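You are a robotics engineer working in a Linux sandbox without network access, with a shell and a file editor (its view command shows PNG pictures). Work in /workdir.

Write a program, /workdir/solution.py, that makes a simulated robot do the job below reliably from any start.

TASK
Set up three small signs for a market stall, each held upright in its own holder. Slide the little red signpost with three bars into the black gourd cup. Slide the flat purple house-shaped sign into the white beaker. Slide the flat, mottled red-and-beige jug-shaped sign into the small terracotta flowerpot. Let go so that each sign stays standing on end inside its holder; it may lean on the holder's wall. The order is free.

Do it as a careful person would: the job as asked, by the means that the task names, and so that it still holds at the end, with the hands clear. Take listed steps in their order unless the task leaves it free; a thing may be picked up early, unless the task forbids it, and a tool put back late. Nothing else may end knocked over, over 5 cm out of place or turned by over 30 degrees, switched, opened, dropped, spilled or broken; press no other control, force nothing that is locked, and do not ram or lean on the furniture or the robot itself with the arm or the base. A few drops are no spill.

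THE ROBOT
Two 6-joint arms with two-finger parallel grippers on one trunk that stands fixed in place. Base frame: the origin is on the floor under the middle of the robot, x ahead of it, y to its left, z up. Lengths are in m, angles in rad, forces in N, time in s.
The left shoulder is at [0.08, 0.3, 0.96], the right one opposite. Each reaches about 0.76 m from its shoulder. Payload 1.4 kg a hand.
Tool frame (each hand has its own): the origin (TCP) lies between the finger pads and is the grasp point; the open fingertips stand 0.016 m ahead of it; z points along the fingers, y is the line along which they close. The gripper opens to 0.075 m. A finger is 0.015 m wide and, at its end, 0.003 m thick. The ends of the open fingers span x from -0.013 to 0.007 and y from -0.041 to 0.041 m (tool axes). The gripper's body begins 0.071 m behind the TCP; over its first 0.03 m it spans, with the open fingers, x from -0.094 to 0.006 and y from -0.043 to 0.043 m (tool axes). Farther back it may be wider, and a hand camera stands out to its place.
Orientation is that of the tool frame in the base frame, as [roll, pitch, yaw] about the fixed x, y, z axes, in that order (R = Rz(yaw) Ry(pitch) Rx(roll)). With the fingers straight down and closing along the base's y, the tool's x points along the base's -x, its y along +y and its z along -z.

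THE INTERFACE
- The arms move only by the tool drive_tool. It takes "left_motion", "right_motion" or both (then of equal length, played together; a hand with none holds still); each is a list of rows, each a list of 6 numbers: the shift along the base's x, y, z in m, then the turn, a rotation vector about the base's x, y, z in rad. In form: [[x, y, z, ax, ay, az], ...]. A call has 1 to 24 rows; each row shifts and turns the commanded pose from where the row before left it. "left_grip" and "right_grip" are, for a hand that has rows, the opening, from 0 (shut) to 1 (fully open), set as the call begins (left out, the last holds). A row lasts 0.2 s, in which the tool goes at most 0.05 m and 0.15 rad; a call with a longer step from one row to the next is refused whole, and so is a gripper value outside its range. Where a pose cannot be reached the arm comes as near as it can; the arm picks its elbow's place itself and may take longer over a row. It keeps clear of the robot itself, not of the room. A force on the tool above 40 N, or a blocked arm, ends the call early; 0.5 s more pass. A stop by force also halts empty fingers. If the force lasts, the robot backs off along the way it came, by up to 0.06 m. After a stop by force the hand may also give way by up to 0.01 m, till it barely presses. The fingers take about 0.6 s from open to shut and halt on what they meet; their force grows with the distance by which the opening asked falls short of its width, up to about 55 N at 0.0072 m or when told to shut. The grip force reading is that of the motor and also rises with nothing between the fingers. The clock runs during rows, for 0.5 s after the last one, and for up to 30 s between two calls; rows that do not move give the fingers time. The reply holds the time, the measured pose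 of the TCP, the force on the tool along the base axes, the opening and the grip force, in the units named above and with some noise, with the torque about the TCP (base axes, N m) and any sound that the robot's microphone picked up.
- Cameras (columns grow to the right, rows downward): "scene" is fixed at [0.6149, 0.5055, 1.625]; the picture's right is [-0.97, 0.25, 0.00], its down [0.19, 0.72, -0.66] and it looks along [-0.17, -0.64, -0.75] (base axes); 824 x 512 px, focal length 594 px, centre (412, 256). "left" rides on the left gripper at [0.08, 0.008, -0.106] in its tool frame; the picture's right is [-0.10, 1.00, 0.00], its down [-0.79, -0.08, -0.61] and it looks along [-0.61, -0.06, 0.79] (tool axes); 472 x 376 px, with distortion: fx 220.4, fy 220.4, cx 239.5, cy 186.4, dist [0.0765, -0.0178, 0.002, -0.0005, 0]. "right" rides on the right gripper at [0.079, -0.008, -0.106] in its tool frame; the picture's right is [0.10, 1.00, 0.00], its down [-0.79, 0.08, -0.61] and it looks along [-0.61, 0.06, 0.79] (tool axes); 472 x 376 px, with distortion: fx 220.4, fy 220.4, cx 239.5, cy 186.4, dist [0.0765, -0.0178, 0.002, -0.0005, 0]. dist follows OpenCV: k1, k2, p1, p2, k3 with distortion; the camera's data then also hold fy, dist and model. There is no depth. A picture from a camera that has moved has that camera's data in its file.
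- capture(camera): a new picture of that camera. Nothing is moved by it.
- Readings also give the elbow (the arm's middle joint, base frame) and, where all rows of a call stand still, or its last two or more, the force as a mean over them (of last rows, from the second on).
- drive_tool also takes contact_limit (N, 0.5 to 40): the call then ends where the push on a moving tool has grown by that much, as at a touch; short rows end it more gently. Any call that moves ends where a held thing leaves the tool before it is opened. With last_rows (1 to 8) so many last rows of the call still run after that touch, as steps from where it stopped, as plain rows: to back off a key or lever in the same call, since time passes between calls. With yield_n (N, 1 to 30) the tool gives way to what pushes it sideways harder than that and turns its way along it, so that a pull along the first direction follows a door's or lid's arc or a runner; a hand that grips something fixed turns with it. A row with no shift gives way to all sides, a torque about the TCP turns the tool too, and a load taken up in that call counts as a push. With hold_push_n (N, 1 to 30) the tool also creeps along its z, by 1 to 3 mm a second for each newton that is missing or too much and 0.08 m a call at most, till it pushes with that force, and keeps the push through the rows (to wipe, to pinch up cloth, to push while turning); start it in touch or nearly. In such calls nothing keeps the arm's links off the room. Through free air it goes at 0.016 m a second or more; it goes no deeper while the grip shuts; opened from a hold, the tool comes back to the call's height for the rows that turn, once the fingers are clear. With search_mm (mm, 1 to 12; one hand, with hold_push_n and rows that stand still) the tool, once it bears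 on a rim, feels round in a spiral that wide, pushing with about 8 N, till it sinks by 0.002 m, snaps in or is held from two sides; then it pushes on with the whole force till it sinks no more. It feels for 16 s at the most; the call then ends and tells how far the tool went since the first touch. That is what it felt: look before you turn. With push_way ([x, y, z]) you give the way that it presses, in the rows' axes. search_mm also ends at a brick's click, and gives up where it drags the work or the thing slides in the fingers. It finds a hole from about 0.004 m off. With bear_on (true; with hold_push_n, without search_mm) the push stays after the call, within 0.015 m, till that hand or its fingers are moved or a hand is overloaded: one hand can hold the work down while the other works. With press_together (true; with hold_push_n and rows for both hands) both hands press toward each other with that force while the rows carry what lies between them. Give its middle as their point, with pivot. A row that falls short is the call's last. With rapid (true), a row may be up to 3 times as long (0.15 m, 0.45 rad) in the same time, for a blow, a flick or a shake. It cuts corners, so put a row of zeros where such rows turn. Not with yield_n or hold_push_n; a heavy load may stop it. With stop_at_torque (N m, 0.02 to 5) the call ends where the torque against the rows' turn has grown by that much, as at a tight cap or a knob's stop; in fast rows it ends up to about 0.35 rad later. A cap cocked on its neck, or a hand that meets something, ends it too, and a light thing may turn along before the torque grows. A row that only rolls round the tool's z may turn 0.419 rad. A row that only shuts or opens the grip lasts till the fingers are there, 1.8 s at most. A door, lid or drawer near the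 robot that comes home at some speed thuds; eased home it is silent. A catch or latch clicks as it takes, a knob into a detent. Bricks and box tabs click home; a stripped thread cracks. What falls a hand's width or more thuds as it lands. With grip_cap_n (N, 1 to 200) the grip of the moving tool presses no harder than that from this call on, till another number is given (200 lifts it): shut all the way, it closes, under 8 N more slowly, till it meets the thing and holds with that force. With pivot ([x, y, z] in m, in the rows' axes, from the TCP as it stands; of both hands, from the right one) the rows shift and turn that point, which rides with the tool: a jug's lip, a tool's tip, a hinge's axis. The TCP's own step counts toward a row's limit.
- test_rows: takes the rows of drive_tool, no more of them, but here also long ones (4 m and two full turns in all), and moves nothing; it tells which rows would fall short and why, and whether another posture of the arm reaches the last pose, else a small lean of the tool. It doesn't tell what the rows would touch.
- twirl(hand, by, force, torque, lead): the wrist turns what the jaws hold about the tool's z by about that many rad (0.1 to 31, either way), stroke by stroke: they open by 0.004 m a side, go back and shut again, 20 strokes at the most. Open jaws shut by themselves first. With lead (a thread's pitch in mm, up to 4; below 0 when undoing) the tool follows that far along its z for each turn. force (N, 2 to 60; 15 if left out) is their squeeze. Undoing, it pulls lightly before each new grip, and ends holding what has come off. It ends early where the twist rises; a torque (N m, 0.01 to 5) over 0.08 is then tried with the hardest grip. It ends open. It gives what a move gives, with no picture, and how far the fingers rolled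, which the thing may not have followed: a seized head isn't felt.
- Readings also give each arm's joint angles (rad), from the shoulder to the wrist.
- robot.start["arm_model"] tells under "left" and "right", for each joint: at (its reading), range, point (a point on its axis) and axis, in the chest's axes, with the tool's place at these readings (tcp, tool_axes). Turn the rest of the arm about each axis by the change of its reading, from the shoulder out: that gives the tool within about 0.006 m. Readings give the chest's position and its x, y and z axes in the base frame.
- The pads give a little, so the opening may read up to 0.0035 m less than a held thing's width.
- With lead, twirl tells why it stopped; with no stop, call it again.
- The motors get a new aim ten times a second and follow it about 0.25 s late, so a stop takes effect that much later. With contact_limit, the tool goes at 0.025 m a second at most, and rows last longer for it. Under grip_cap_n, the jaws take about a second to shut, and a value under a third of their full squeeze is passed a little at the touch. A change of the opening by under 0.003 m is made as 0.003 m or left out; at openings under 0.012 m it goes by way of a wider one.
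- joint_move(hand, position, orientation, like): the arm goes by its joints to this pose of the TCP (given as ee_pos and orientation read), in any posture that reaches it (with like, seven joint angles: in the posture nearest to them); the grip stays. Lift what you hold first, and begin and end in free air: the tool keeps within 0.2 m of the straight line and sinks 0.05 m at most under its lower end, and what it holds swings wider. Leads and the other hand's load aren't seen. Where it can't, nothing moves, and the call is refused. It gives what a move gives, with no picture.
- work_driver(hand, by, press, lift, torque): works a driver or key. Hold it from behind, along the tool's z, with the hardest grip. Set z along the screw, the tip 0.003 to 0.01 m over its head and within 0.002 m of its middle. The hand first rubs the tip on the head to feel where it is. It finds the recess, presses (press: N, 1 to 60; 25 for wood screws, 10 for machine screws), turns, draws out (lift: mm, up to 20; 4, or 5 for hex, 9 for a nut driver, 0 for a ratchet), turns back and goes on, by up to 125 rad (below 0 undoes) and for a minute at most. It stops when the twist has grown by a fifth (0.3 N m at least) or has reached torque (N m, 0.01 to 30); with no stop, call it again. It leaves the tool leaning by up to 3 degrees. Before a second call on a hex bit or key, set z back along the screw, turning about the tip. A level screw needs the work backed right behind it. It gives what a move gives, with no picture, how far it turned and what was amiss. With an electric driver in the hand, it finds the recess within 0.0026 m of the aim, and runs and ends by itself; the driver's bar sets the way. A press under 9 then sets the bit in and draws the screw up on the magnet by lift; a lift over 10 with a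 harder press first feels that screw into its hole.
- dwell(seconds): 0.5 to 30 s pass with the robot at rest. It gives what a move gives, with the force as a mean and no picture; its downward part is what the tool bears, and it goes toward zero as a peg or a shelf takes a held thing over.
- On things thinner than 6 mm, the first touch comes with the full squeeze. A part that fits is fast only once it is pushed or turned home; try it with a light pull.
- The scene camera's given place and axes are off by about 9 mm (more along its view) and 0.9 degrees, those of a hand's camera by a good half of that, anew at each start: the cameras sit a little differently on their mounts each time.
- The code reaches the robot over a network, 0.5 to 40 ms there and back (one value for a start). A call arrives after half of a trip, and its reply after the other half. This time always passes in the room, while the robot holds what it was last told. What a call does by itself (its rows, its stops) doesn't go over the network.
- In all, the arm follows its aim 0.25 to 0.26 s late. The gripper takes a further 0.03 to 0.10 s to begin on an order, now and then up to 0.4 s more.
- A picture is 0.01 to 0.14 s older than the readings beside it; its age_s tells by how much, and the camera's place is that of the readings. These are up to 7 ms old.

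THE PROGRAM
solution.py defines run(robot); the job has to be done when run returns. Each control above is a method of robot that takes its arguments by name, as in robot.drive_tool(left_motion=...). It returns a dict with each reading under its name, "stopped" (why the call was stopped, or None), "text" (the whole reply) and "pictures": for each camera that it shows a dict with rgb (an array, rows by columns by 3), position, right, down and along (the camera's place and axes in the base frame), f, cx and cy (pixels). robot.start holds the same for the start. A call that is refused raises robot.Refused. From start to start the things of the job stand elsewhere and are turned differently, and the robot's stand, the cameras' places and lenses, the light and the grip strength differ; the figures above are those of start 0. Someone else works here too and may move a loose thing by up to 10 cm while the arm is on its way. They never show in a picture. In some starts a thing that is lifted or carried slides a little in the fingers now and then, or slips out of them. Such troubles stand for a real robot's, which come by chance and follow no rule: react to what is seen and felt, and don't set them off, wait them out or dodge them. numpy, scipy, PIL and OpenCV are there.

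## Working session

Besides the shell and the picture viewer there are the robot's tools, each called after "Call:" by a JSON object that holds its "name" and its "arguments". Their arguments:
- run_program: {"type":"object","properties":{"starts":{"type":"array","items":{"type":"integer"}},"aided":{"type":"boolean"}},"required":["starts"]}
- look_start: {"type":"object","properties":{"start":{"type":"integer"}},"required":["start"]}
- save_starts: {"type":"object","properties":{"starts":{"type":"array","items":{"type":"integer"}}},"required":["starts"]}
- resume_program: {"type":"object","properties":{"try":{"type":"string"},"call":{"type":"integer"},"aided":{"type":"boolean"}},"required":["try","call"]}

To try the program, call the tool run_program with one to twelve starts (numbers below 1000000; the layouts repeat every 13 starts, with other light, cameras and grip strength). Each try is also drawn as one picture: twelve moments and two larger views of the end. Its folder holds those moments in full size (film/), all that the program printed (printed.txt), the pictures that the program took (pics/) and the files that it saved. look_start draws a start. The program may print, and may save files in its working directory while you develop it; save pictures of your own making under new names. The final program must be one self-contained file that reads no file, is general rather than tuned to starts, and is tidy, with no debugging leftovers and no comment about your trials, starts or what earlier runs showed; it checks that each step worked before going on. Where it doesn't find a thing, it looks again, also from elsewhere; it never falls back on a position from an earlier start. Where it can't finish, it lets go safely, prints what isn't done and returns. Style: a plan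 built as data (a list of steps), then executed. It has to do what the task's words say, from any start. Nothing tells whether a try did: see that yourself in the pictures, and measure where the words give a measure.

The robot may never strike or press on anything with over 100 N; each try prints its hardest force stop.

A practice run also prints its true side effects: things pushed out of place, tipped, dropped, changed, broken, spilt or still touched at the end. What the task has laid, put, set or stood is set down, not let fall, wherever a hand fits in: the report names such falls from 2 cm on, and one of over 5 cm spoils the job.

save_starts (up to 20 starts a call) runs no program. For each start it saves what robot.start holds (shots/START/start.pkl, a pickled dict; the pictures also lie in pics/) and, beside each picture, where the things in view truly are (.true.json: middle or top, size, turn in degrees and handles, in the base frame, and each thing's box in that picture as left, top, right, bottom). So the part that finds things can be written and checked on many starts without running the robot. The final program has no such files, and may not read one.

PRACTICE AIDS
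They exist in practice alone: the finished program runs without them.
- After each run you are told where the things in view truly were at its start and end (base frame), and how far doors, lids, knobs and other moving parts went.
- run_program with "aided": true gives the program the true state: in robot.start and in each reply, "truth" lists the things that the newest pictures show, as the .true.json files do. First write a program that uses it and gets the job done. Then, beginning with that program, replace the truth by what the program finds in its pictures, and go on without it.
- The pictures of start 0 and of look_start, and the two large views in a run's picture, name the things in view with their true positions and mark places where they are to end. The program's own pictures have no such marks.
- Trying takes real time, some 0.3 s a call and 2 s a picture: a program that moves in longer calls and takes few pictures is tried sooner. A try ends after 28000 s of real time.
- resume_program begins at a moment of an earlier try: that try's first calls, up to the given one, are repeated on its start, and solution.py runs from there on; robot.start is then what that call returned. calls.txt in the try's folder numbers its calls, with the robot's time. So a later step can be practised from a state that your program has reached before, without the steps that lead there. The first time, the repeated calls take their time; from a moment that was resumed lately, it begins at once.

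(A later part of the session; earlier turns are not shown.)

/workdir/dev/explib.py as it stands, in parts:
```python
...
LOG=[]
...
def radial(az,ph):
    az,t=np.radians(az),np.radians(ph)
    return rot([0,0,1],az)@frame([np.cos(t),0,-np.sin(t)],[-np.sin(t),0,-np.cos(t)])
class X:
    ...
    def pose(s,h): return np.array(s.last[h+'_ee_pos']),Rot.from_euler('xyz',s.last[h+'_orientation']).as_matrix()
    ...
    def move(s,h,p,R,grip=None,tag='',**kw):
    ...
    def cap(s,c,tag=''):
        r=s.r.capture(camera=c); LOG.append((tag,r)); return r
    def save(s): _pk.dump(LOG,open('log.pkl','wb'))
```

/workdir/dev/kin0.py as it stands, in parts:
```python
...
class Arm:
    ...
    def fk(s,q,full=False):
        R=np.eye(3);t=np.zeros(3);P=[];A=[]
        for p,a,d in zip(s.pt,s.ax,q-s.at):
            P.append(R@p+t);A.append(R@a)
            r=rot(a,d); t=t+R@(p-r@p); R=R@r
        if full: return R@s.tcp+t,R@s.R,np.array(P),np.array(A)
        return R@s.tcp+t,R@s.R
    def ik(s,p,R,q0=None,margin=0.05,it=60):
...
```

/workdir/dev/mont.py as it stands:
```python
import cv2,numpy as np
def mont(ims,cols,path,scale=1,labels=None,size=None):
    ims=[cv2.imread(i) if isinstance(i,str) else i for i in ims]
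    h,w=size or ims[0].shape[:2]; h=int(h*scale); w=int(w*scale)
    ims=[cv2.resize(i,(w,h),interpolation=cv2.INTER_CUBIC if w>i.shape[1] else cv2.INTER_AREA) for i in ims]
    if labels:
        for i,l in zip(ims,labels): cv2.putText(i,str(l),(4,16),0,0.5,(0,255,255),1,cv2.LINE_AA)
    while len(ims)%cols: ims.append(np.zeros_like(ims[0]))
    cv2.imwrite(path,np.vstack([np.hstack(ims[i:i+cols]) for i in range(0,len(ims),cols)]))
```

View /workdir/v/m.png

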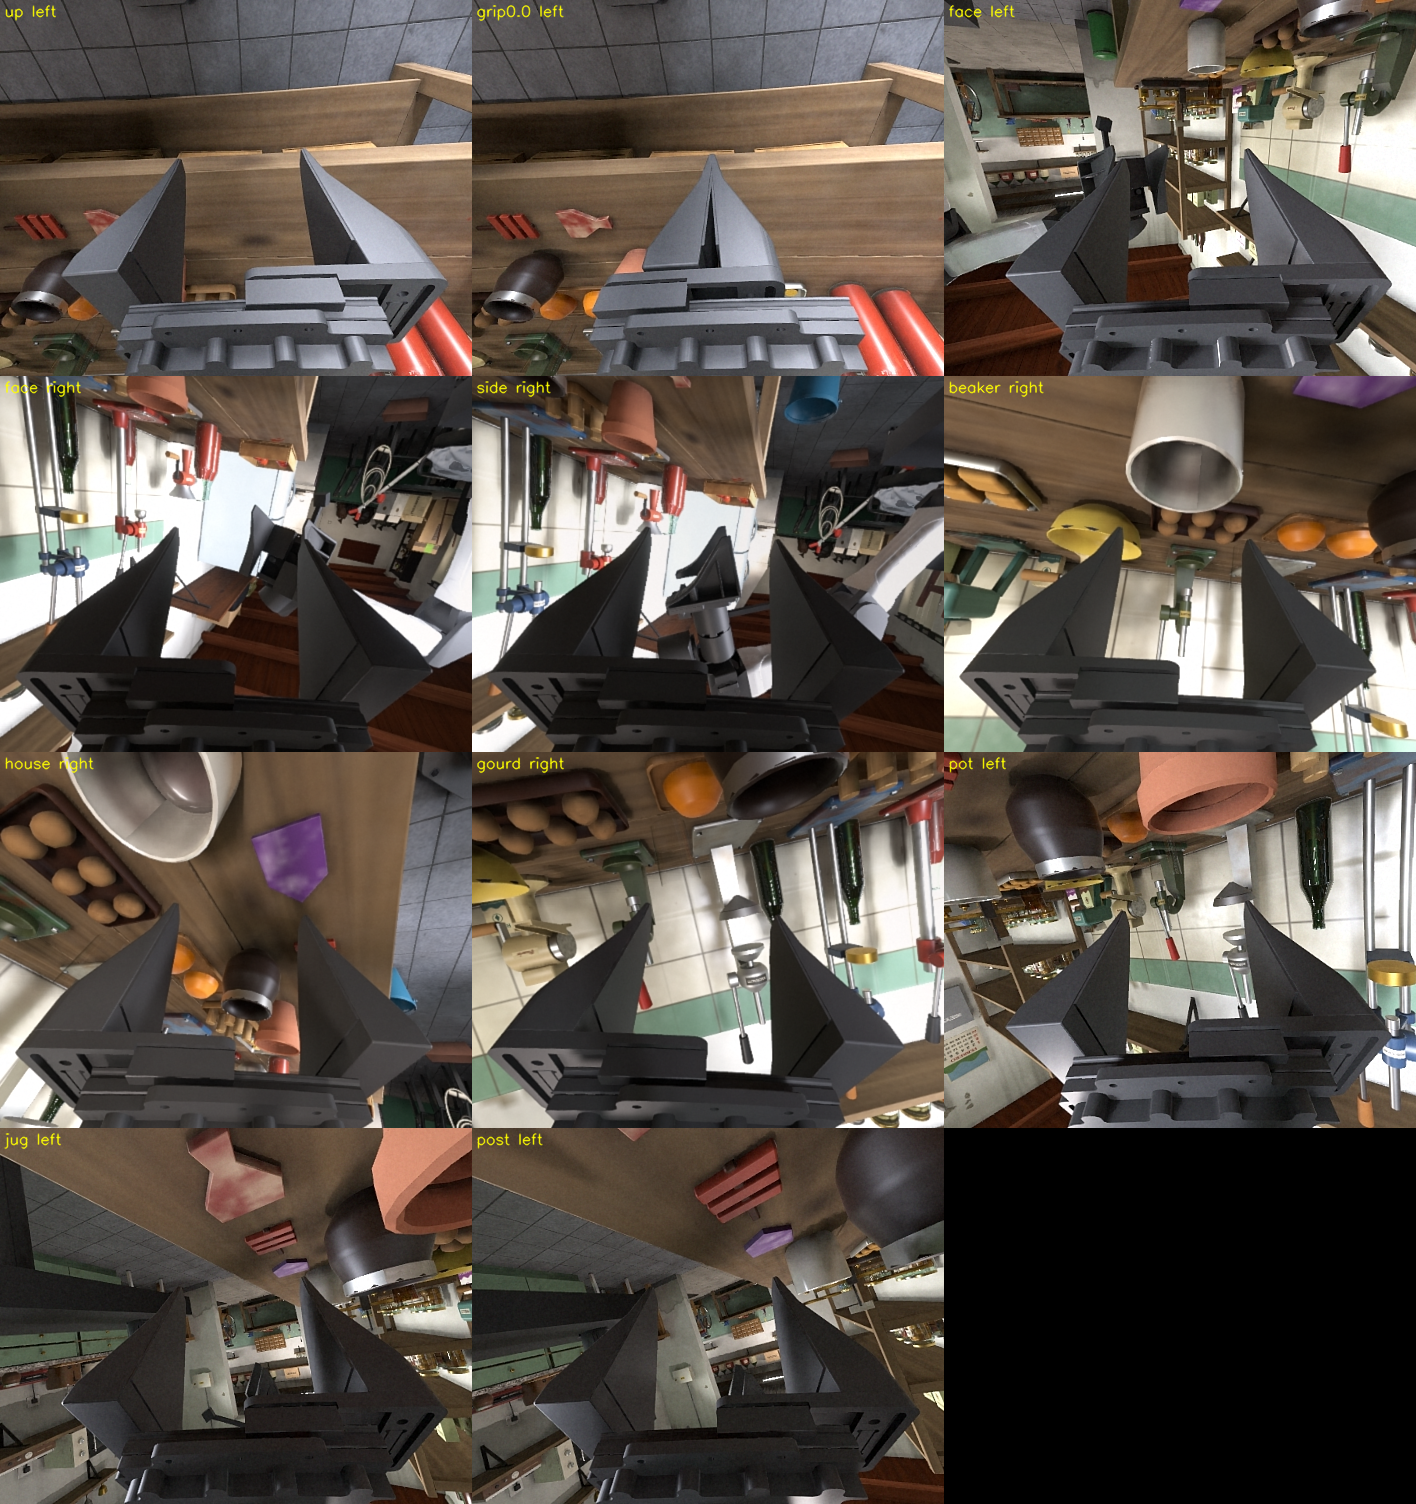

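```bash
cd /workdir/dev && cat >> explib.py <<'EOF'
    def goq(s,h,q1,grip=None,tag='',settle=2,quiet=False):
        a=s.arms[h]; q0=s.q(h)
        ps=[a.fk(q0+(q1-q0)*t) for t in np.linspace(0,1,21)]
        d=max(max(np.linalg.norm(b[0]-c[0])/0.035,Rot.from_matrix(b[1]@c[1].T).magnitude()/0.13) for b,c in zip(ps,ps[1:]))*20
        n=max(1,int(np.ceil(d))); ps=[a.fk(q0+(q1-q0)*t) for t in np.linspace(0,1,n+1)]
        rows=[list(np.r_[c[0]-b[0],Rot.from_matrix(c[1]@b[1].T).as_rotvec()]) for b,c in zip(ps,ps[1:])]+[[0]*6]*settle
        while rows:
            k={h+'_motion':rows[:24]}; rows=rows[24:]
            if grip is not None: k[h+'_grip']=grip
            s.last=s.r.drive_tool(**k)
        s.cmd[h]=s.pose(h)
        pf,Rf=a.fk(s.q(h))
        if not quiet: print(tag,h,'dq deg',np.degrees(s.q(h)-q1).round(1),'fk-read',((pf-s.cmd[h][0])*1e3).round(1),s.last['stopped'])
        LOG.append((tag,s.last))
CAM={'left':(np.array([0.08,0.008,-0.106]),np.array([[-0.10,1,0],[-0.79,-0.08,-0.61],[-0.61,-0.06,0.79]])),'right':(np.array([0.079,-0.008,-0.106]),np.array([[0.10,1,0],[-0.79,0.08,-0.61],[-0.61,0.06,0.79]]))}
EOF
cat > e2.py <<'EOF'
def run(robot):
    x=X(robot); rng=np.random.default_rng(int(robot.start['pictures']['scene']['f']*10))
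    T={o['name']:np.array(o['centre']) for o in robot.start['truth'] if 'centre' in o} if isinstance(robot.start['truth'],list) else None
    if T is None: print(type(robot.start['truth']),str(robot.start['truth'])[:600]); return
    tg=[T[k] for k in T if any(w in k for w in('magnet','gourd','beaker','seedling'))]
    for h,sg in (('left',1),('right',-1)):
        a=x.arms[h]
        x.move(h,[0.36,0.3*sg,1.03],radial(0,80),tag='up')
        qs=[]
        while len(qs)<14:
            q=rng.uniform([-0.75,0.2,0.3,0.0,0.7,-1.9],[0.3,1.5,2.2,1.45,2.4,1.9])
            p,R=a.fk(q)
            if not(0.985<p[2]<1.08 and 0.33<p[0]<0.66 and p[1]*sg>-0.12 and R[2,2]<-0.6): continue
            c=p+R@CAM[h][0]
            if c[2]<1.02 or (p+R@[-0.094,0,-0.071])[2]<1.02: continue
            v=np.array([CAM[h][1]@R.T@(t-c) for t in tg]); uv=v[:,:2]/v[:,2:]*220+[239,186]
            ok=(v[:,2]>0.05)&(uv[:,0]>50)&(uv[:,0]<420)&(uv[:,1]>35)&(uv[:,1]<170)
            if ok.sum()>=2+(len(qs)%2): qs.append(q)
        qs.sort(key=lambda q:q[5])
        for i,q in enumerate(qs):
            x.goq(h,q,grip=0.0 if i%2 else 1.0,tag=f'{h}{i}',quiet=i>3); x.cap(h,f'{h}{i}')
            if i%5==2: x.cap('scene',f'{h}{i}')
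        x.goq(h,a.ik(np.array([0.33,0.35*sg,1.03]),radial(0,75))[0],grip=1.0)
    x.save()
EOF
cat kin0.py explib.py e2.py > ../solution.py; python3 -c "
import pickle
L=pickle.load(open('../runs/002_start0/log.pkl','rb'))
print(str(L[0][1]['truth'])[:300]); print(str(L[-2][1]['truth'])[:900]); print(L[-2][1]['taken'])"
```

```text
[{'name': 'signpost magnet', 'centre': [0.54, -0.05, 0.863], 'size': [0.052, 0.09, 0.007], 'yaw': 0.0, 'tilt': 0, 'foot_top_z': [0.86, 0.867]}, {'name': 'mate gourd', 'top': [0.635, -0.032, 0.864], 'size': [0.04, 0.04], 'yaw': 12.0}, {'name': 'house magnet', 'centre': [0.54, -0.177, 0.863], 'size': 
[{'name': 'signpost magnet', 'centre': [0.54, -0.05, 0.863], 'size': [0.052, 0.09, 0.007], 'yaw': 0.0, 'tilt': 0, 'foot_top_z': [0.86, 0.867]}, {'name': 'house magnet', 'centre': [0.54, -0.177, 0.863], 'size': [0.06, 0.085, 0.007], 'yaw': 0.0, 'tilt': 0, 'foot_top_z': [0.86, 0.867]}, {'name': 'stained cup', 'top': [0.592, -0.29, 0.864], 'size': [0.051, 0.051], 'yaw': -12.0}, {'name': 'jug magnet', 'centre': [0.54, 0.082, 0.863], 'size': [0.06, 0.075, 0.007], 'yaw': 0.0, 'tilt': 0, 'foot_top_z': [0.86, 0.867]}, {'name': 'small pot', 'top': [0.643, 0.146, 0.865], 'size': [0.04, 0.04], 'yaw': -99.0}, {'name': 'mate gourd', 'centre': [0.635, -0.032, 0.904], 'size': [0.086, 0.081, 0.089], 'yaw': 12.0, 'tilt': 0, 'foot_top_z': [0.86, 0.949]}, {'name': 'seedling pot', 'centre': [0.643, 0.146, 0.9], 'size': [0.09, 0.09, 0.081], 'yaw': -99.0, 'tilt': 0, 'foot_top_z': [0.86, 0.941]}, {'name': 'win
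```

Call:
{"name": "run_program", "arguments": {"starts": [2,5,6], "aided": true}}

```text
start 2: the program ran to its end; ended at 68 s after 66 calls; force stops 0; side effects: none; picture: runs/003_start2/film.png
truly, at the start (base frame, m): signpost magnet middle [0.44, -0.1, 0.863], turned 0.0 degrees; mate gourd top [0.562, -0.062, 0.864], turned 85.0 degrees; house magnet middle [0.44, -0.227, 0.863], turned 0.0 degrees; stained cup top [0.546, -0.226, 0.864], turned -114.0 degrees; jug magnet middle [0.44, 0.032, 0.863], turned 0.0 degrees; small pot top [0.559, 0.097, 0.865], turned 83.0 degrees; wine-stained beaker middle [0.546, -0.226, 0.9], turned -114.0 degrees; walnut middle [0.651, -0.29, 0.879], turned -65.0 degrees; walnut middle [0.653, -0.34, 0.879], turned 174.0 degrees; seedling pot middle [0.559, 0.097, 0.9], turned 83.0 degrees; walnut middle [0.652, -0.24, 0.879], turned 122.0 degrees; walnut dish middle [0.678, -0.29, 0.869], turned -90.0 degrees; mate gourd middle [0.562, -0.062, 0.904], turned 85.0 degrees; wine cork middle [0.654, 0.139, 0.885], turned 68.0 degrees; walnut middle [0.704, -0.289, 0.879], turned 25.0 degrees; walnut middle [0.703, -0.341, 0.879], turned -47.0 degrees
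truly, at the end (base frame, m): signpost magnet middle [0.44, -0.1, 0.863], turned 0.0 degrees; mate gourd top [0.562, -0.062, 0.864], turned 85.0 degrees; house magnet middle [0.44, -0.227, 0.863], turned 0.0 degrees; stained cup top [0.546, -0.226, 0.864], turned -114.0 degrees; jug magnet middle [0.44, 0.032, 0.863], turned 0.0 degrees; small pot top [0.559, 0.097, 0.865], turned 83.0 degrees; wine-stained beaker middle [0.546, -0.226, 0.9], turned -114.0 degrees; walnut middle [0.653, -0.34, 0.879], turned 174.0 degrees; walnut middle [0.651, -0.29, 0.879], turned -65.0 degrees; seedling pot middle [0.559, 0.097, 0.9], turned 83.0 degrees; crown cap middle [0.655, 0.34, 0.867], turned 162.0 degrees; crown cap middle [0.654, 0.388, 0.867], turned -125.0 degrees; crown cap middle [0.653, 0.291, 0.867], turned 113.0 degrees; open sauce bottle middle [0.658, 0.5, 0.985], turned -13.0 degrees; walnut middle [0.652, -0.24, 0.879], turned 122.0 degrees; cap tin middle [0.678, 0.34, 0.868], turned -90.0 degrees
up left t 1.9 err mm [ 1.7 -0.4 -4.1] deg [ 0.2  0.7 -0.3] F [0.6, -0.7, -2.0] None [] w 0.075
left0 left dq deg [-0.1  0.3 -1.4  1.8 -0.4 -0.2] fk-read [-0.3 -0.3 -0.7] None
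left1 left dq deg [-0.3  0.7 -0.3 -0.  -0.7 -0.3] fk-read [-0.3  0.4  0.1] None
left2 left dq deg [-0.1 -1.   1.2  0.1  0.2 -0.2] fk-read [ 0.1  0.1 -0.1] None
left3 left dq deg [ 0.6 -0.3 -0.4 -0.   0.3 -0.2] fk-read [-0.1 -0.3  0.3] None
 left dq deg [ 0.3  0.1 -1.5  0.8 -0.6  0.3] fk-read [ 0.1  0.  -0. ] None
up right t 33.8 err mm [ 0.1  0.  -4.1] deg [0.2 0.6 0.2] F [2.5, -0.1, 1.3] None [] w 0.075
right0 right dq deg [-0.  -0.6  0.1  0.4 -0.   0.7] fk-read [-0.1 -0.3 -0.4] None
right1 right dq deg [-0.3 -0.5  0.2 -0.  -0.2 -0.8] fk-read [-0.3  0.3 -0. ] None
right2 right dq deg [-0.3  0.2 -0.1 -0.4 -0.7 -0.2] fk-read [-0.2  0.   0.1] None
right3 right dq deg [-0.3  1.1 -2.4  1.2  0.4 -0.4] fk-read [ 0.1 -0.3 -0.7] None
 right dq deg [ 0.   1.  -2.3  1.6 -1.   0.2] fk-read [ 0.1  0.1 -0.1] None

start 5: the program ran to its end; ended at 74 s after 66 calls; force stops 0; side effects: none; picture: runs/003_start5/film.png
truly, at the start (base frame, m): signpost magnet middle [0.44, -0.05, 0.863], turned 0.0 degrees; mate gourd top [0.558, -0.006, 0.864], turned 98.0 degrees; house magnet middle [0.44, -0.177, 0.863], turned 0.0 degrees; jug magnet middle [0.44, 0.082, 0.863], turned 0.0 degrees; wine-stained beaker middle [0.539, -0.21, 0.9], turned 0.0 degrees; seedling pot middle [0.508, 0.2, 0.9], turned 59.0 degrees; walnut middle [0.653, -0.29, 0.879], turned 174.0 degrees; walnut middle [0.651, -0.24, 0.879], turned -65.0 degrees; walnut middle [0.652, -0.19, 0.879], turned 122.0 degrees; walnut dish middle [0.678, -0.24, 0.869], turned -90.0 degrees; walnut middle [0.703, -0.291, 0.879], turned -47.0 degrees; walnut middle [0.704, -0.239, 0.879], turned 25.0 degrees; walnut middle [0.704, -0.19, 0.879], turned -48.0 degrees; mate gourd middle [0.558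, -0.006, 0.904], turned 98.0 degrees; hard rusk middle [0.651, -0.53, 0.876], turned -90.0 degrees; wine cork middle [0.653, 0.241, 0.885], turned 79.0 degrees
truly, at the end (base frame, m): signpost magnet middle [0.44, -0.05, 0.863], turned 0.0 degrees; mate gourd top [0.558, -0.006, 0.864], turned 98.0 degrees; house magnet middle [0.44, -0.177, 0.863], turned 0.0 degrees; stained cup top [0.539, -0.21, 0.864], turned 0.0 degrees; jug magnet middle [0.44, 0.082, 0.863], turned 0.0 degrees; seedling pot middle [0.508, 0.2, 0.9], turned 59.0 degrees; wine-stained beaker middle [0.539, -0.21, 0.9], turned 0.0 degrees; walnut middle [0.653, -0.29, 0.879], turned 174.0 degrees; walnut middle [0.651, -0.24, 0.879], turned -65.0 degrees; wine cork middle [0.653, 0.241, 0.885], turned 79.0 degrees; walnut middle [0.652, -0.19, 0.879], turned 122.0 degrees; cap tin middle [0.678, 0.39, 0.868], turned -90.0 degrees; wine cork middle [0.654, 0.189, 0.885], turned 68.0 degrees; hard rusk middle [0.651, -0.53, 0.876], turned -90.0 degrees; walnut dish middle [0.678, -0.24, 0.869], turned -90.0 degrees; walnut middle [0.703, -0.291, 0.879], turned -47.0 degrees
up left t 2.1 err mm [-2.2 -0.6 -0.1] deg [-0.3 -0.  -0.3] F [-3.9, 0.4, -3.3] None [] w 0.0749
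left0 left dq deg [-0.3 -0.9  1.2 -0.6  0.5  0.6] fk-read [-0.2  0.3  0.1] None
left1 left dq deg [ 0.1 -0.2  0.  -0.2 -0.3 -0.3] fk-read [0.1 0.8 0.5] None
left2 left dq deg [ 0.7  0.8 -0.4 -1.6  0.7  0.7] fk-read [ 0.2 -0.2  0.4] None
left3 left dq deg [-0.2 -1.4  1.8 -0.3 -1.   0.3] fk-read [ 0.2  0.3 -0. ] None
 left dq deg [ 1.   0.9 -0.6  0.6  0.4  1.3] fk-read [-0.   0.5  0.1] None
up right t 37.7 err mm [ 0.2  0.9 -4.3] deg [-0.1  0.7  0.1] F [-0.3, 1.6, -1.5] None [] w 0.0749
right0 right dq deg [-0.4 -0.2 -1.1  1.9 -0.3 -0.3] fk-read [-0.1  0.3  0. ] None
right1 right dq deg [ 0.6  0.8  0.4 -1.2 -0.3 -0.1] fk-read [0.2 0.5 0.6] None
right2 right dq deg [-0.  -1.4  1.  -0.4  0.5  0.5] fk-read [ 0.3  0.6 -0.1] None
right3 right dq deg [-0.3  0.   1.  -0.2  0.  -0.3] fk-read [-0.2 -0.8 -0.3] None
 right dq deg [ 0.5  1.3 -0.9  0.  -0.2  0.8] fk-read [0.1 0.3 0.2] None

start 6: the program ran to its end; ended at 75 s after 66 calls; force stops 0; side effects: none; picture: runs/003_start6/film.png
truly, at the start (base frame, m): signpost magnet middle [0.49, 0.0, 0.863], turned 0.0 degrees; mate gourd top [0.589, 0.056, 0.864], turned 22.0 degrees; house magnet middle [0.49, -0.127, 0.863], turned 0.0 degrees; jug magnet middle [0.49, 0.132, 0.863], turned 0.0 degrees; small pot top [0.605, 0.274, 0.865], turned 116.0 degrees; seedling pot middle [0.605, 0.274, 0.9], turned 116.0 degrees; wine-stained beaker middle [0.605, -0.119, 0.9], turned 126.0 degrees; wine cork middle [0.703, 0.291, 0.885], turned 79.0 degrees; mate gourd middle [0.589, 0.056, 0.904], turned 22.0 degrees; walnut middle [0.703, -0.24, 0.879], turned 174.0 degrees; wine cork middle [0.704, 0.239, 0.885], turned 68.0 degrees; walnut middle [0.701, -0.19, 0.879], turned -65.0 degrees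; wine cork middle [0.704, 0.19, 0.885], turned -10.0 degrees; cork tray middle [0.728, 0.24, 0.87], turned -90.0 degrees; crown cap middle [0.705, 0.44, 0.867], turned 162.0 degrees; walnut middle [0.702, -0.14, 0.879], turned 122.0 degrees
truly, at the end (base frame, m): signpost magnet middle [0.49, 0.0, 0.863], turned 0.0 degrees; mate gourd top [0.589, 0.056, 0.864], turned 22.0 degrees; house magnet middle [0.49, -0.127, 0.863], turned 0.0 degrees; stained cup top [0.605, -0.119, 0.864], turned 126.0 degrees; jug magnet middle [0.49, 0.132, 0.863], turned 0.0 degrees; small pot top [0.605, 0.274, 0.865], turned 116.0 degrees; seedling pot middle [0.605, 0.274, 0.9], turned 116.0 degrees; wine-stained beaker middle [0.605, -0.119, 0.9], turned 126.0 degrees; wine cork middle [0.703, 0.291, 0.885], turned 79.0 degrees; mate gourd middle [0.589, 0.056, 0.904], turned 22.0 degrees; wine cork middle [0.704, 0.239, 0.885], turned 68.0 degrees; walnut middle [0.703, -0.24, 0.879], turned 174.0 degrees; hard rusk middle [0.701, -0.48, 0.876], turned -90.0 degrees; wine cork middle [0.704, 0.19, 0.885], turned -10.0 degrees; walnut middle [0.701, -0.19, 0.879], turned -65.0 degrees; cork tray middle [0.728, 0.24, 0.87], turned -90.0 degrees
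up left t 1.9 err mm [ 1.1 -0.1 -1.8] deg [ 0.1  0.9 -0.2] F [-0.7, 0.1, -2.7] None [] w 0.0749
left0 left dq deg [-0.7  0.2 -1.3  1.9 -0.5 -0.1] fk-read [-0.2 -0.2 -0.7] None
left1 left dq deg [ 0.6 -0.5  1.  -1.4 -0.1  0.2] fk-read [-0.1 -0.3  0.1] None
left2 left dq deg [ 0.  -0.7  0.3 -0.3 -0.6  0.1] fk-read [-0.2  0.   0. ] None
left3 left dq deg [ 0.3  0.8 -0.7  0.3  0.9 -0. ] fk-read [ 0.1 -0.1 -0.4] None
 left dq deg [ 1.3  0.5  0.2 -1.1  0.6  2. ] fk-read [-0.2  0.2  0.1] None
up right t 40.3 err mm [ 2.3  0.6 -5.7] deg [-0.1  0.6  0.4] F [-0.3, 0.5, -2.1] None [] w 0.0749
right0 right dq deg [-0.3 -0.9 -0.7  1.3 -0.4  0.3] fk-read [0.3 0.4 0.7] None
right1 right dq deg [-0.   0.6 -0.8  0.2  0.  -0.7] fk-read [-0.1 -0.2 -0.3] None
right2 right dq deg [-0.   0.2  1.7 -1.2 -0.6  0. ] fk-read [-0.1 -0.3 -0.6] None
right3 right dq deg [ 0.5 -2.1  2.  -0.5  0.8  0.6] fk-read [ 0.1  0.3 -0. ] None
 right dq deg [-0.8 -0.2 -0.9  0.8 -0.4 -0.3] fk-read [-0.3  0.   0.1] None
```

```bash
cd /workdir/dev; cat ../runs/003_start2/pics/005_left.json 2>/dev/null; ls ../runs/003_start2/pics | head -12 | tr '\n' ' '; python3 -c "
from mont import *
import pickle
L=pickle.load(open('../runs/003_start2/log.pkl','rb'))
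P=[(t+' '+c,p['rgb'][::-1,::-1,::-1].copy()) for t,r in L[1:] for c,p in r.get('pictures',{}).items() if c!='scene']
P=[P[i] for i in [0,3,6,9,12,14,17,20,25]]
mont([p for _,p in P],3,'../v/m.png',1,[t for t,_ in P])
"
```

```text
000_left.json 000_left.png 000_right.json 000_right.png 000_scene.json 000_scene.png 004_left.json 004_left.png 006_left.json 006_left.png 008_left.json 008_left.png 
```

View /workdir/v/m.png

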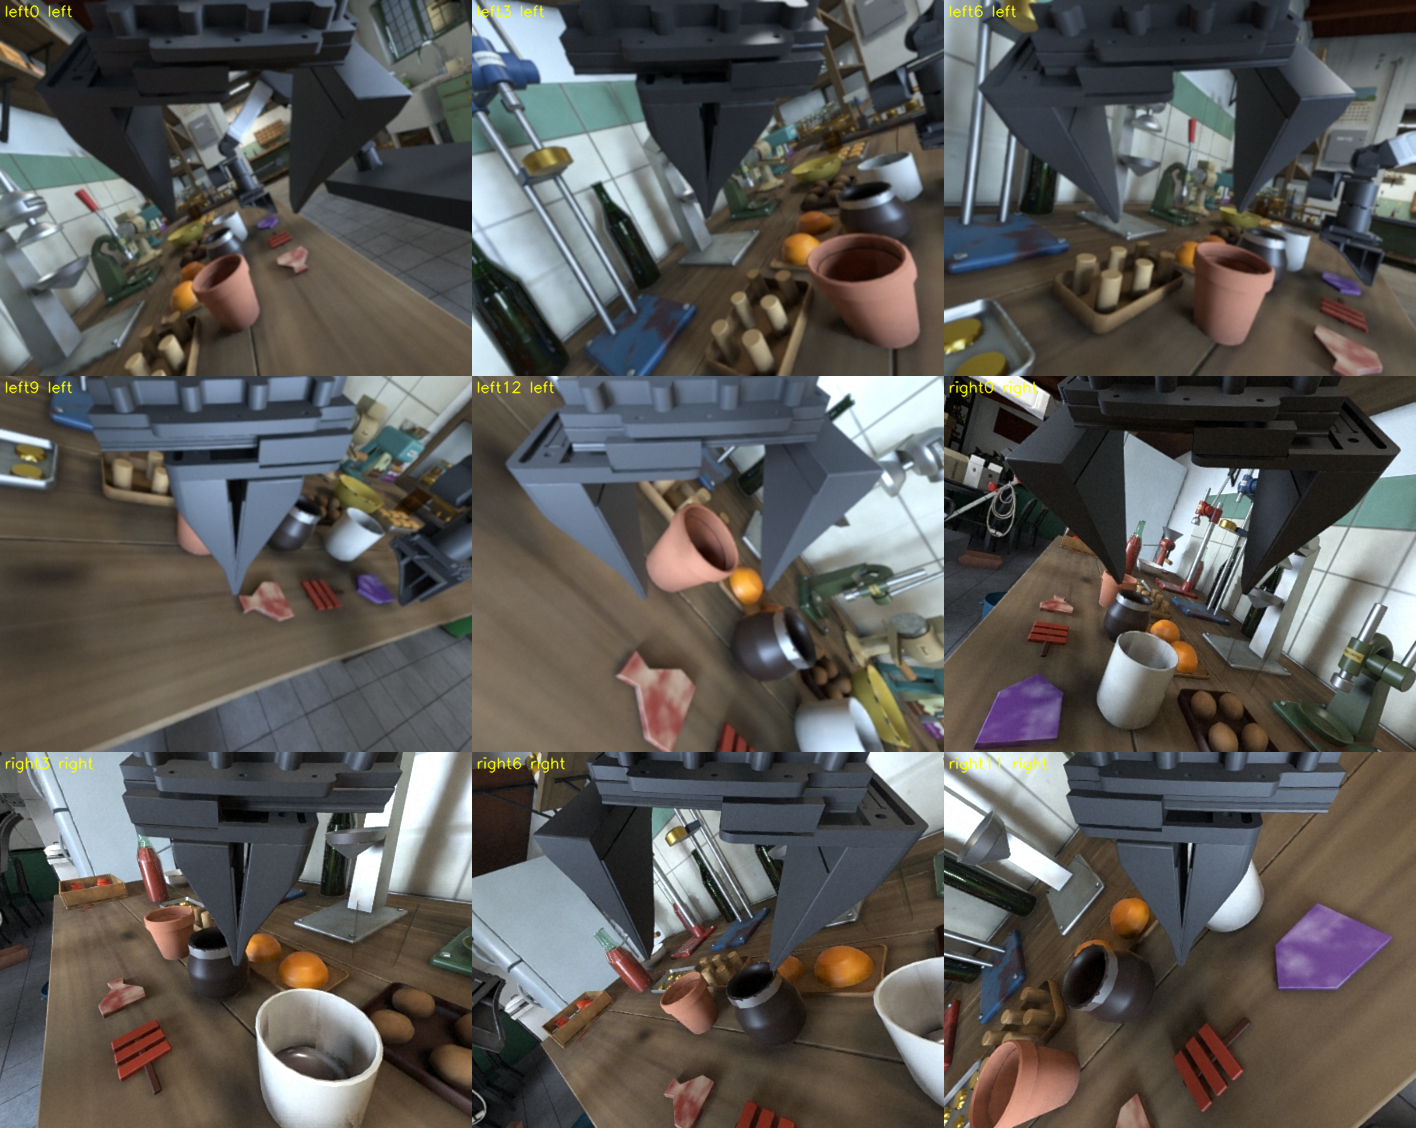

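```bash
cd /workdir/dev && cat > ba.py <<'EOF'
import sys,pickle,cv2,numpy as np,json
from kin0 import *
from scipy.optimize import least_squares
from scipy.sparse import lil_matrix
def load(run):
    L=pickle.load(open(f'../runs/{run}/log.pkl','rb')); V=[]; last=L[0][1]
    for t,r in L:
        if 'left_ee_pos' in r: last=r
        for c,p in r.get('pictures',{}).items():
            R=Rot.from_matrix(np.c_[p['right'],p['down'],p['along']]).as_matrix()
            V.append(dict(tag=t,cam=c,rgb=p['rgb'],R=R,p=np.array(p['position']),K=np.array([[p['f'],0,p['cx']],[0,p.get('fy',p['f']),p['cy']],[0,0,1.]]),dist=np.array(p.get('dist',np.zeros(5)),float),read=last))
    return L[0][1],V
def feats(v):
    g=cv2.cvtColor(v['rgb'],cv2.COLOR_RGB2GRAY); g=cv2.resize(g,None,fx=2,fy=2,interpolation=cv2.INTER_CUBIC); m=np.full(g.shape,255,np.uint8)
    if v['cam']!='scene':
        cv2.fillPoly(m,[2*np.array([[10,290],[165,140],[250,140],[320,140],[460,280],[400,376],[60,376]])],0)
    k,d=cv2.SIFT_create(3000,contrastThreshold=0.015,enable_precise_upscale=True).detectAndCompute(g,m)
    uv=(np.array([q.pt for q in k])+0.5)/2
    d=np.sqrt(d/d.sum(1,keepdims=True))
    v['n']=cv2.undistortPoints(uv[:,None],v['K'],v['dist'])[:,0]; v['d']=d
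def tri(obs,V):
    A=np.zeros((3,3));b=np.zeros(3)
    for i,k in obs:
        d=V[i]['R']@np.r_[V[i]['n'][k],1]; d/=np.linalg.norm(d); M=np.eye(3)-np.outer(d,d); A+=M; b+=M@V[i]['p']
    return np.linalg.solve(A+1e-9*np.eye(3),b),np.linalg.eigvalsh(A)[0]
if __name__=='__main__':
  for run in sys.argv[1:]:
    st,V=load(run); V=[v for v in V if v['cam']!='scene' and v['tag']!='start']
    for v in V: feats(v); v['R0']=v['R'].copy(); v['p0']=v['p'].copy()
    par={}
    def find(a):
        while par.setdefault(a,a)!=a: a=par[a]
        return a
    for i in range(len(V)):
        for j in range(i):
            S=V[i]['d']@V[j]['d'].T; b=S.argmax(1); s2=np.partition(S,-2,axis=1)[:,-2:]; D=np.sqrt(np.maximum(2-2*s2,0))
            ok=(D[:,1]<0.75*D[:,0])&(S.argmax(0)[b]==np.arange(len(b))); a=np.nonzero(ok)[0]; b=b[ok]
            if len(a)<20: continue
            E,m=cv2.findEssentialMat(V[i]['n'][a],V[j]['n'][b],np.eye(3),cv2.USAC_MAGSAC,0.999,0.8/220)
            if m is None or m.sum()<18: continue
            for x,y in zip(a[m[:,0]>0],b[m[:,0]>0]): par[find((i,x))]=find((j,y))
    tr={}
    for a in list(par): tr.setdefault(find(a),[]).append(a)
    tr=[t for t in tr.values() if len(t)>=3 and len({i for i,_ in t})==len(t)]
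    n=len(V)
    for thr in (25,6,2,1.5):
        T=[];X=[]
        for t in tr:
            x,w=tri(t,V); c=np.array([V[i]['R'].T@(x-V[i]['p']) for i,k in t])
            if w>0.004 and c[:,2].min()>0.05 and np.abs(c[:,:2]/c[:,2:]-[V[i]['n'][k] for i,k in t]).max()*220<thr: T.append(t);X.append(x)
        X=np.array(X); ci=np.array([i for t in T for i,k in t]); pi=np.array([j for j,t in enumerate(T) for _ in t]); ob=np.array([V[i]['n'][k] for t in T for i,k in t])
        R=np.array([v['R'] for v in V]); P=np.array([v['p'] for v in V]); R0=np.array([v['R0'] for v in V]); P0=np.array([v['p0'] for v in V])
        for it in range(12):
            d=X[pi]-P[ci]; c=np.einsum('nji,nj->ni',R[ci],d); r=(c[:,:2]/c[:,2:]-ob)*220
            w=1/(1+(r**2).sum(1)/(thr/4)**2)
            Jp=np.zeros((len(c),2,3)); Jp[:,0,0]=Jp[:,1,1]=1/c[:,2]; Jp[:,:,2]=-c[:,:2]/c[:,2:]**2; JX=220*np.einsum('nab,ncb->nac',Jp,R[ci])
            JC=np.concatenate([-JX,np.cross(JX,d[:,None,:])],2)
            U=np.zeros((n,6,6));np.add.at(U,ci,np.einsum('n,nai,naj->nij',w,JC,JC)); W=np.zeros((len(X),3,3));np.add.at(W,pi,np.einsum('n,nai,naj->nij',w,JX,JX))
            gc=np.zeros((n,6));np.add.at(gc,ci,np.einsum('n,nai,na->ni',w,JC,r)); gx=np.zeros((len(X),3));np.add.at(gx,pi,np.einsum('n,nai,na->ni',w,JX,r))
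            B=np.zeros((len(X),n,6,3)); B[pi,ci]=np.einsum('n,nai,naj->nij',w,JC,JX); B=B.reshape(len(X),6*n,3)
            pw=np.r_[[1/0.02**2]*3,[1/0.1**2]*3]; e=np.c_[P-P0,Rot.from_matrix(R@R0.transpose(0,2,1)).as_rotvec()]
            H=np.zeros((6*n,6*n))
            for i in range(n): H[6*i:6*i+6,6*i:6*i+6]=U[i]+np.diag(pw)
            Wi=np.linalg.inv(W+1.0*np.eye(3)); BW=B@Wi
            dc=-np.linalg.solve(H-np.einsum('pia,pja->ij',BW,B,optimize=True),(gc+pw*e).ravel()-np.einsum('pia,pa->i',BW,gx))
            X-=np.einsum('pab,pb->pa',Wi,gx+np.einsum('pia,i->pa',B,dc)); dc=dc.reshape(n,6); P+=dc[:,:3]; R=Rot.from_rotvec(dc[:,3:]).as_matrix()@R
        for v,a,b in zip(V,R,P): v['R']=a;v['p']=b
        print(run,thr,len(T),'rms',np.sqrt(np.median((r**2).sum(1))).round(2))
    for i,v in enumerate(V): v['nobs']=int((ci==i).sum()); del v['d']
    print([v['nobs'] for v in V])
    pickle.dump((st,V,X),open(f'ba_{run}.pkl','wb'))
EOF
time python3 ba.py 003_start2 003_start5 003_start6
```

```text
003_start2 25 160 rms 0.28
003_start2 6 140 rms 0.26
003_start2 2 161 rms 0.19
003_start2 1.5 151 rms 0.16
[40, 31, 24, 11, 25, 33, 31, 14, 37, 7, 33, 15, 18, 0, 20, 20, 10, 27, 22, 22, 12, 27, 11, 0, 0, 0, 0, 0]
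003_start5 25 134 rms 0.3
003_start5 6 132 rms 0.28
003_start5 2 131 rms 0.2
003_start5 1.5 125 rms 0.17
[12, 24, 38, 45, 49, 45, 15, 28, 46, 23, 10, 29, 0, 0, 0, 0, 0, 14, 5, 10, 14, 10, 8, 8, 0, 8, 0, 0]
003_start6 25 134 rms 0.28
003_start6 6 137 rms 0.27
003_start6 2 135 rms 0.18
003_start6 1.5 132 rms 0.15
[1, 7, 10, 18, 45, 36, 17, 25, 41, 32, 25, 29, 42, 0, 0, 0, 0, 0, 0, 0, 15, 19, 25, 21, 22, 26, 21, 0]
real	0m21.324s
user	0m32.224s
sys	0m1.639s
```

```bash
cd /workdir/dev && cat > rect.py <<'EOF'
import pickle,cv2,numpy as np,json
from mont import mont
def proj(v,X):
    c=(X-v['p'])@v['R']; n=c[...,:2]/c[...,2:]; k1,k2,p1,p2,k3=v['dist']; x,y=n[...,0],n[...,1]; r=x*x+y*y; s=1+k1*r+k2*r*r
    return np.stack([(x*s+2*p1*x*y+p2*(r+2*x*x))*v['K'][0,0]+v['K'][0,2],(y*s+p1*(r+2*y*y)+2*p2*x*y)*v['K'][1,1]+v['K'][1,2]],-1),c[...,2]
if __name__=='__main__':
  lay=json.load(open('layouts.json')); out=[]
  D={s:pickle.load(open(f'ba_003_start{s}.pkl','rb')) for s in (2,5,6)}
  for name in ('post','house','jug'):
    c=[]
    for s in D:
        p=np.array(lay[str(s)][name]); p[2]=0.867
        for v in D[s][1]:
            uv,z=proj(v,p+np.array([[-.03,-.045,0],[.03,-.045,0],[.03,.045,0],[-.03,.045,0]]))
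            if z.min()>0.05 and uv.min()>5 and uv[:,0].max()<465 and (uv[:,1].max()<150 or (uv[:,1].max()<230 and abs(uv[:,0]-240).min()>100)): c.append((cv2.contourArea(uv.astype(np.float32)),p,v,s))
    c.sort(key=lambda t:-t[0])
    for a,p,v,s in c[:4]:
        g=np.stack(np.meshgrid(np.arange(-200,200)/3e3,np.arange(200,-200,-1)/3e3,[0.]),-1)[:,:,0]+p
        uv,_=proj(v,g); im=cv2.remap(v['rgb'],(uv-0.5).astype(np.float32),None,cv2.INTER_CUBIC)[...,::-1].copy()
        cv2.putText(im,f"{s} {v['tag']} {v['nobs']} {a:.0f}",(4,16),0,0.5,(0,255,255)); out.append(im)
  mont(out,4,'../v/m.png')
EOF
python3 rect.py
```

```text
(no output)
```

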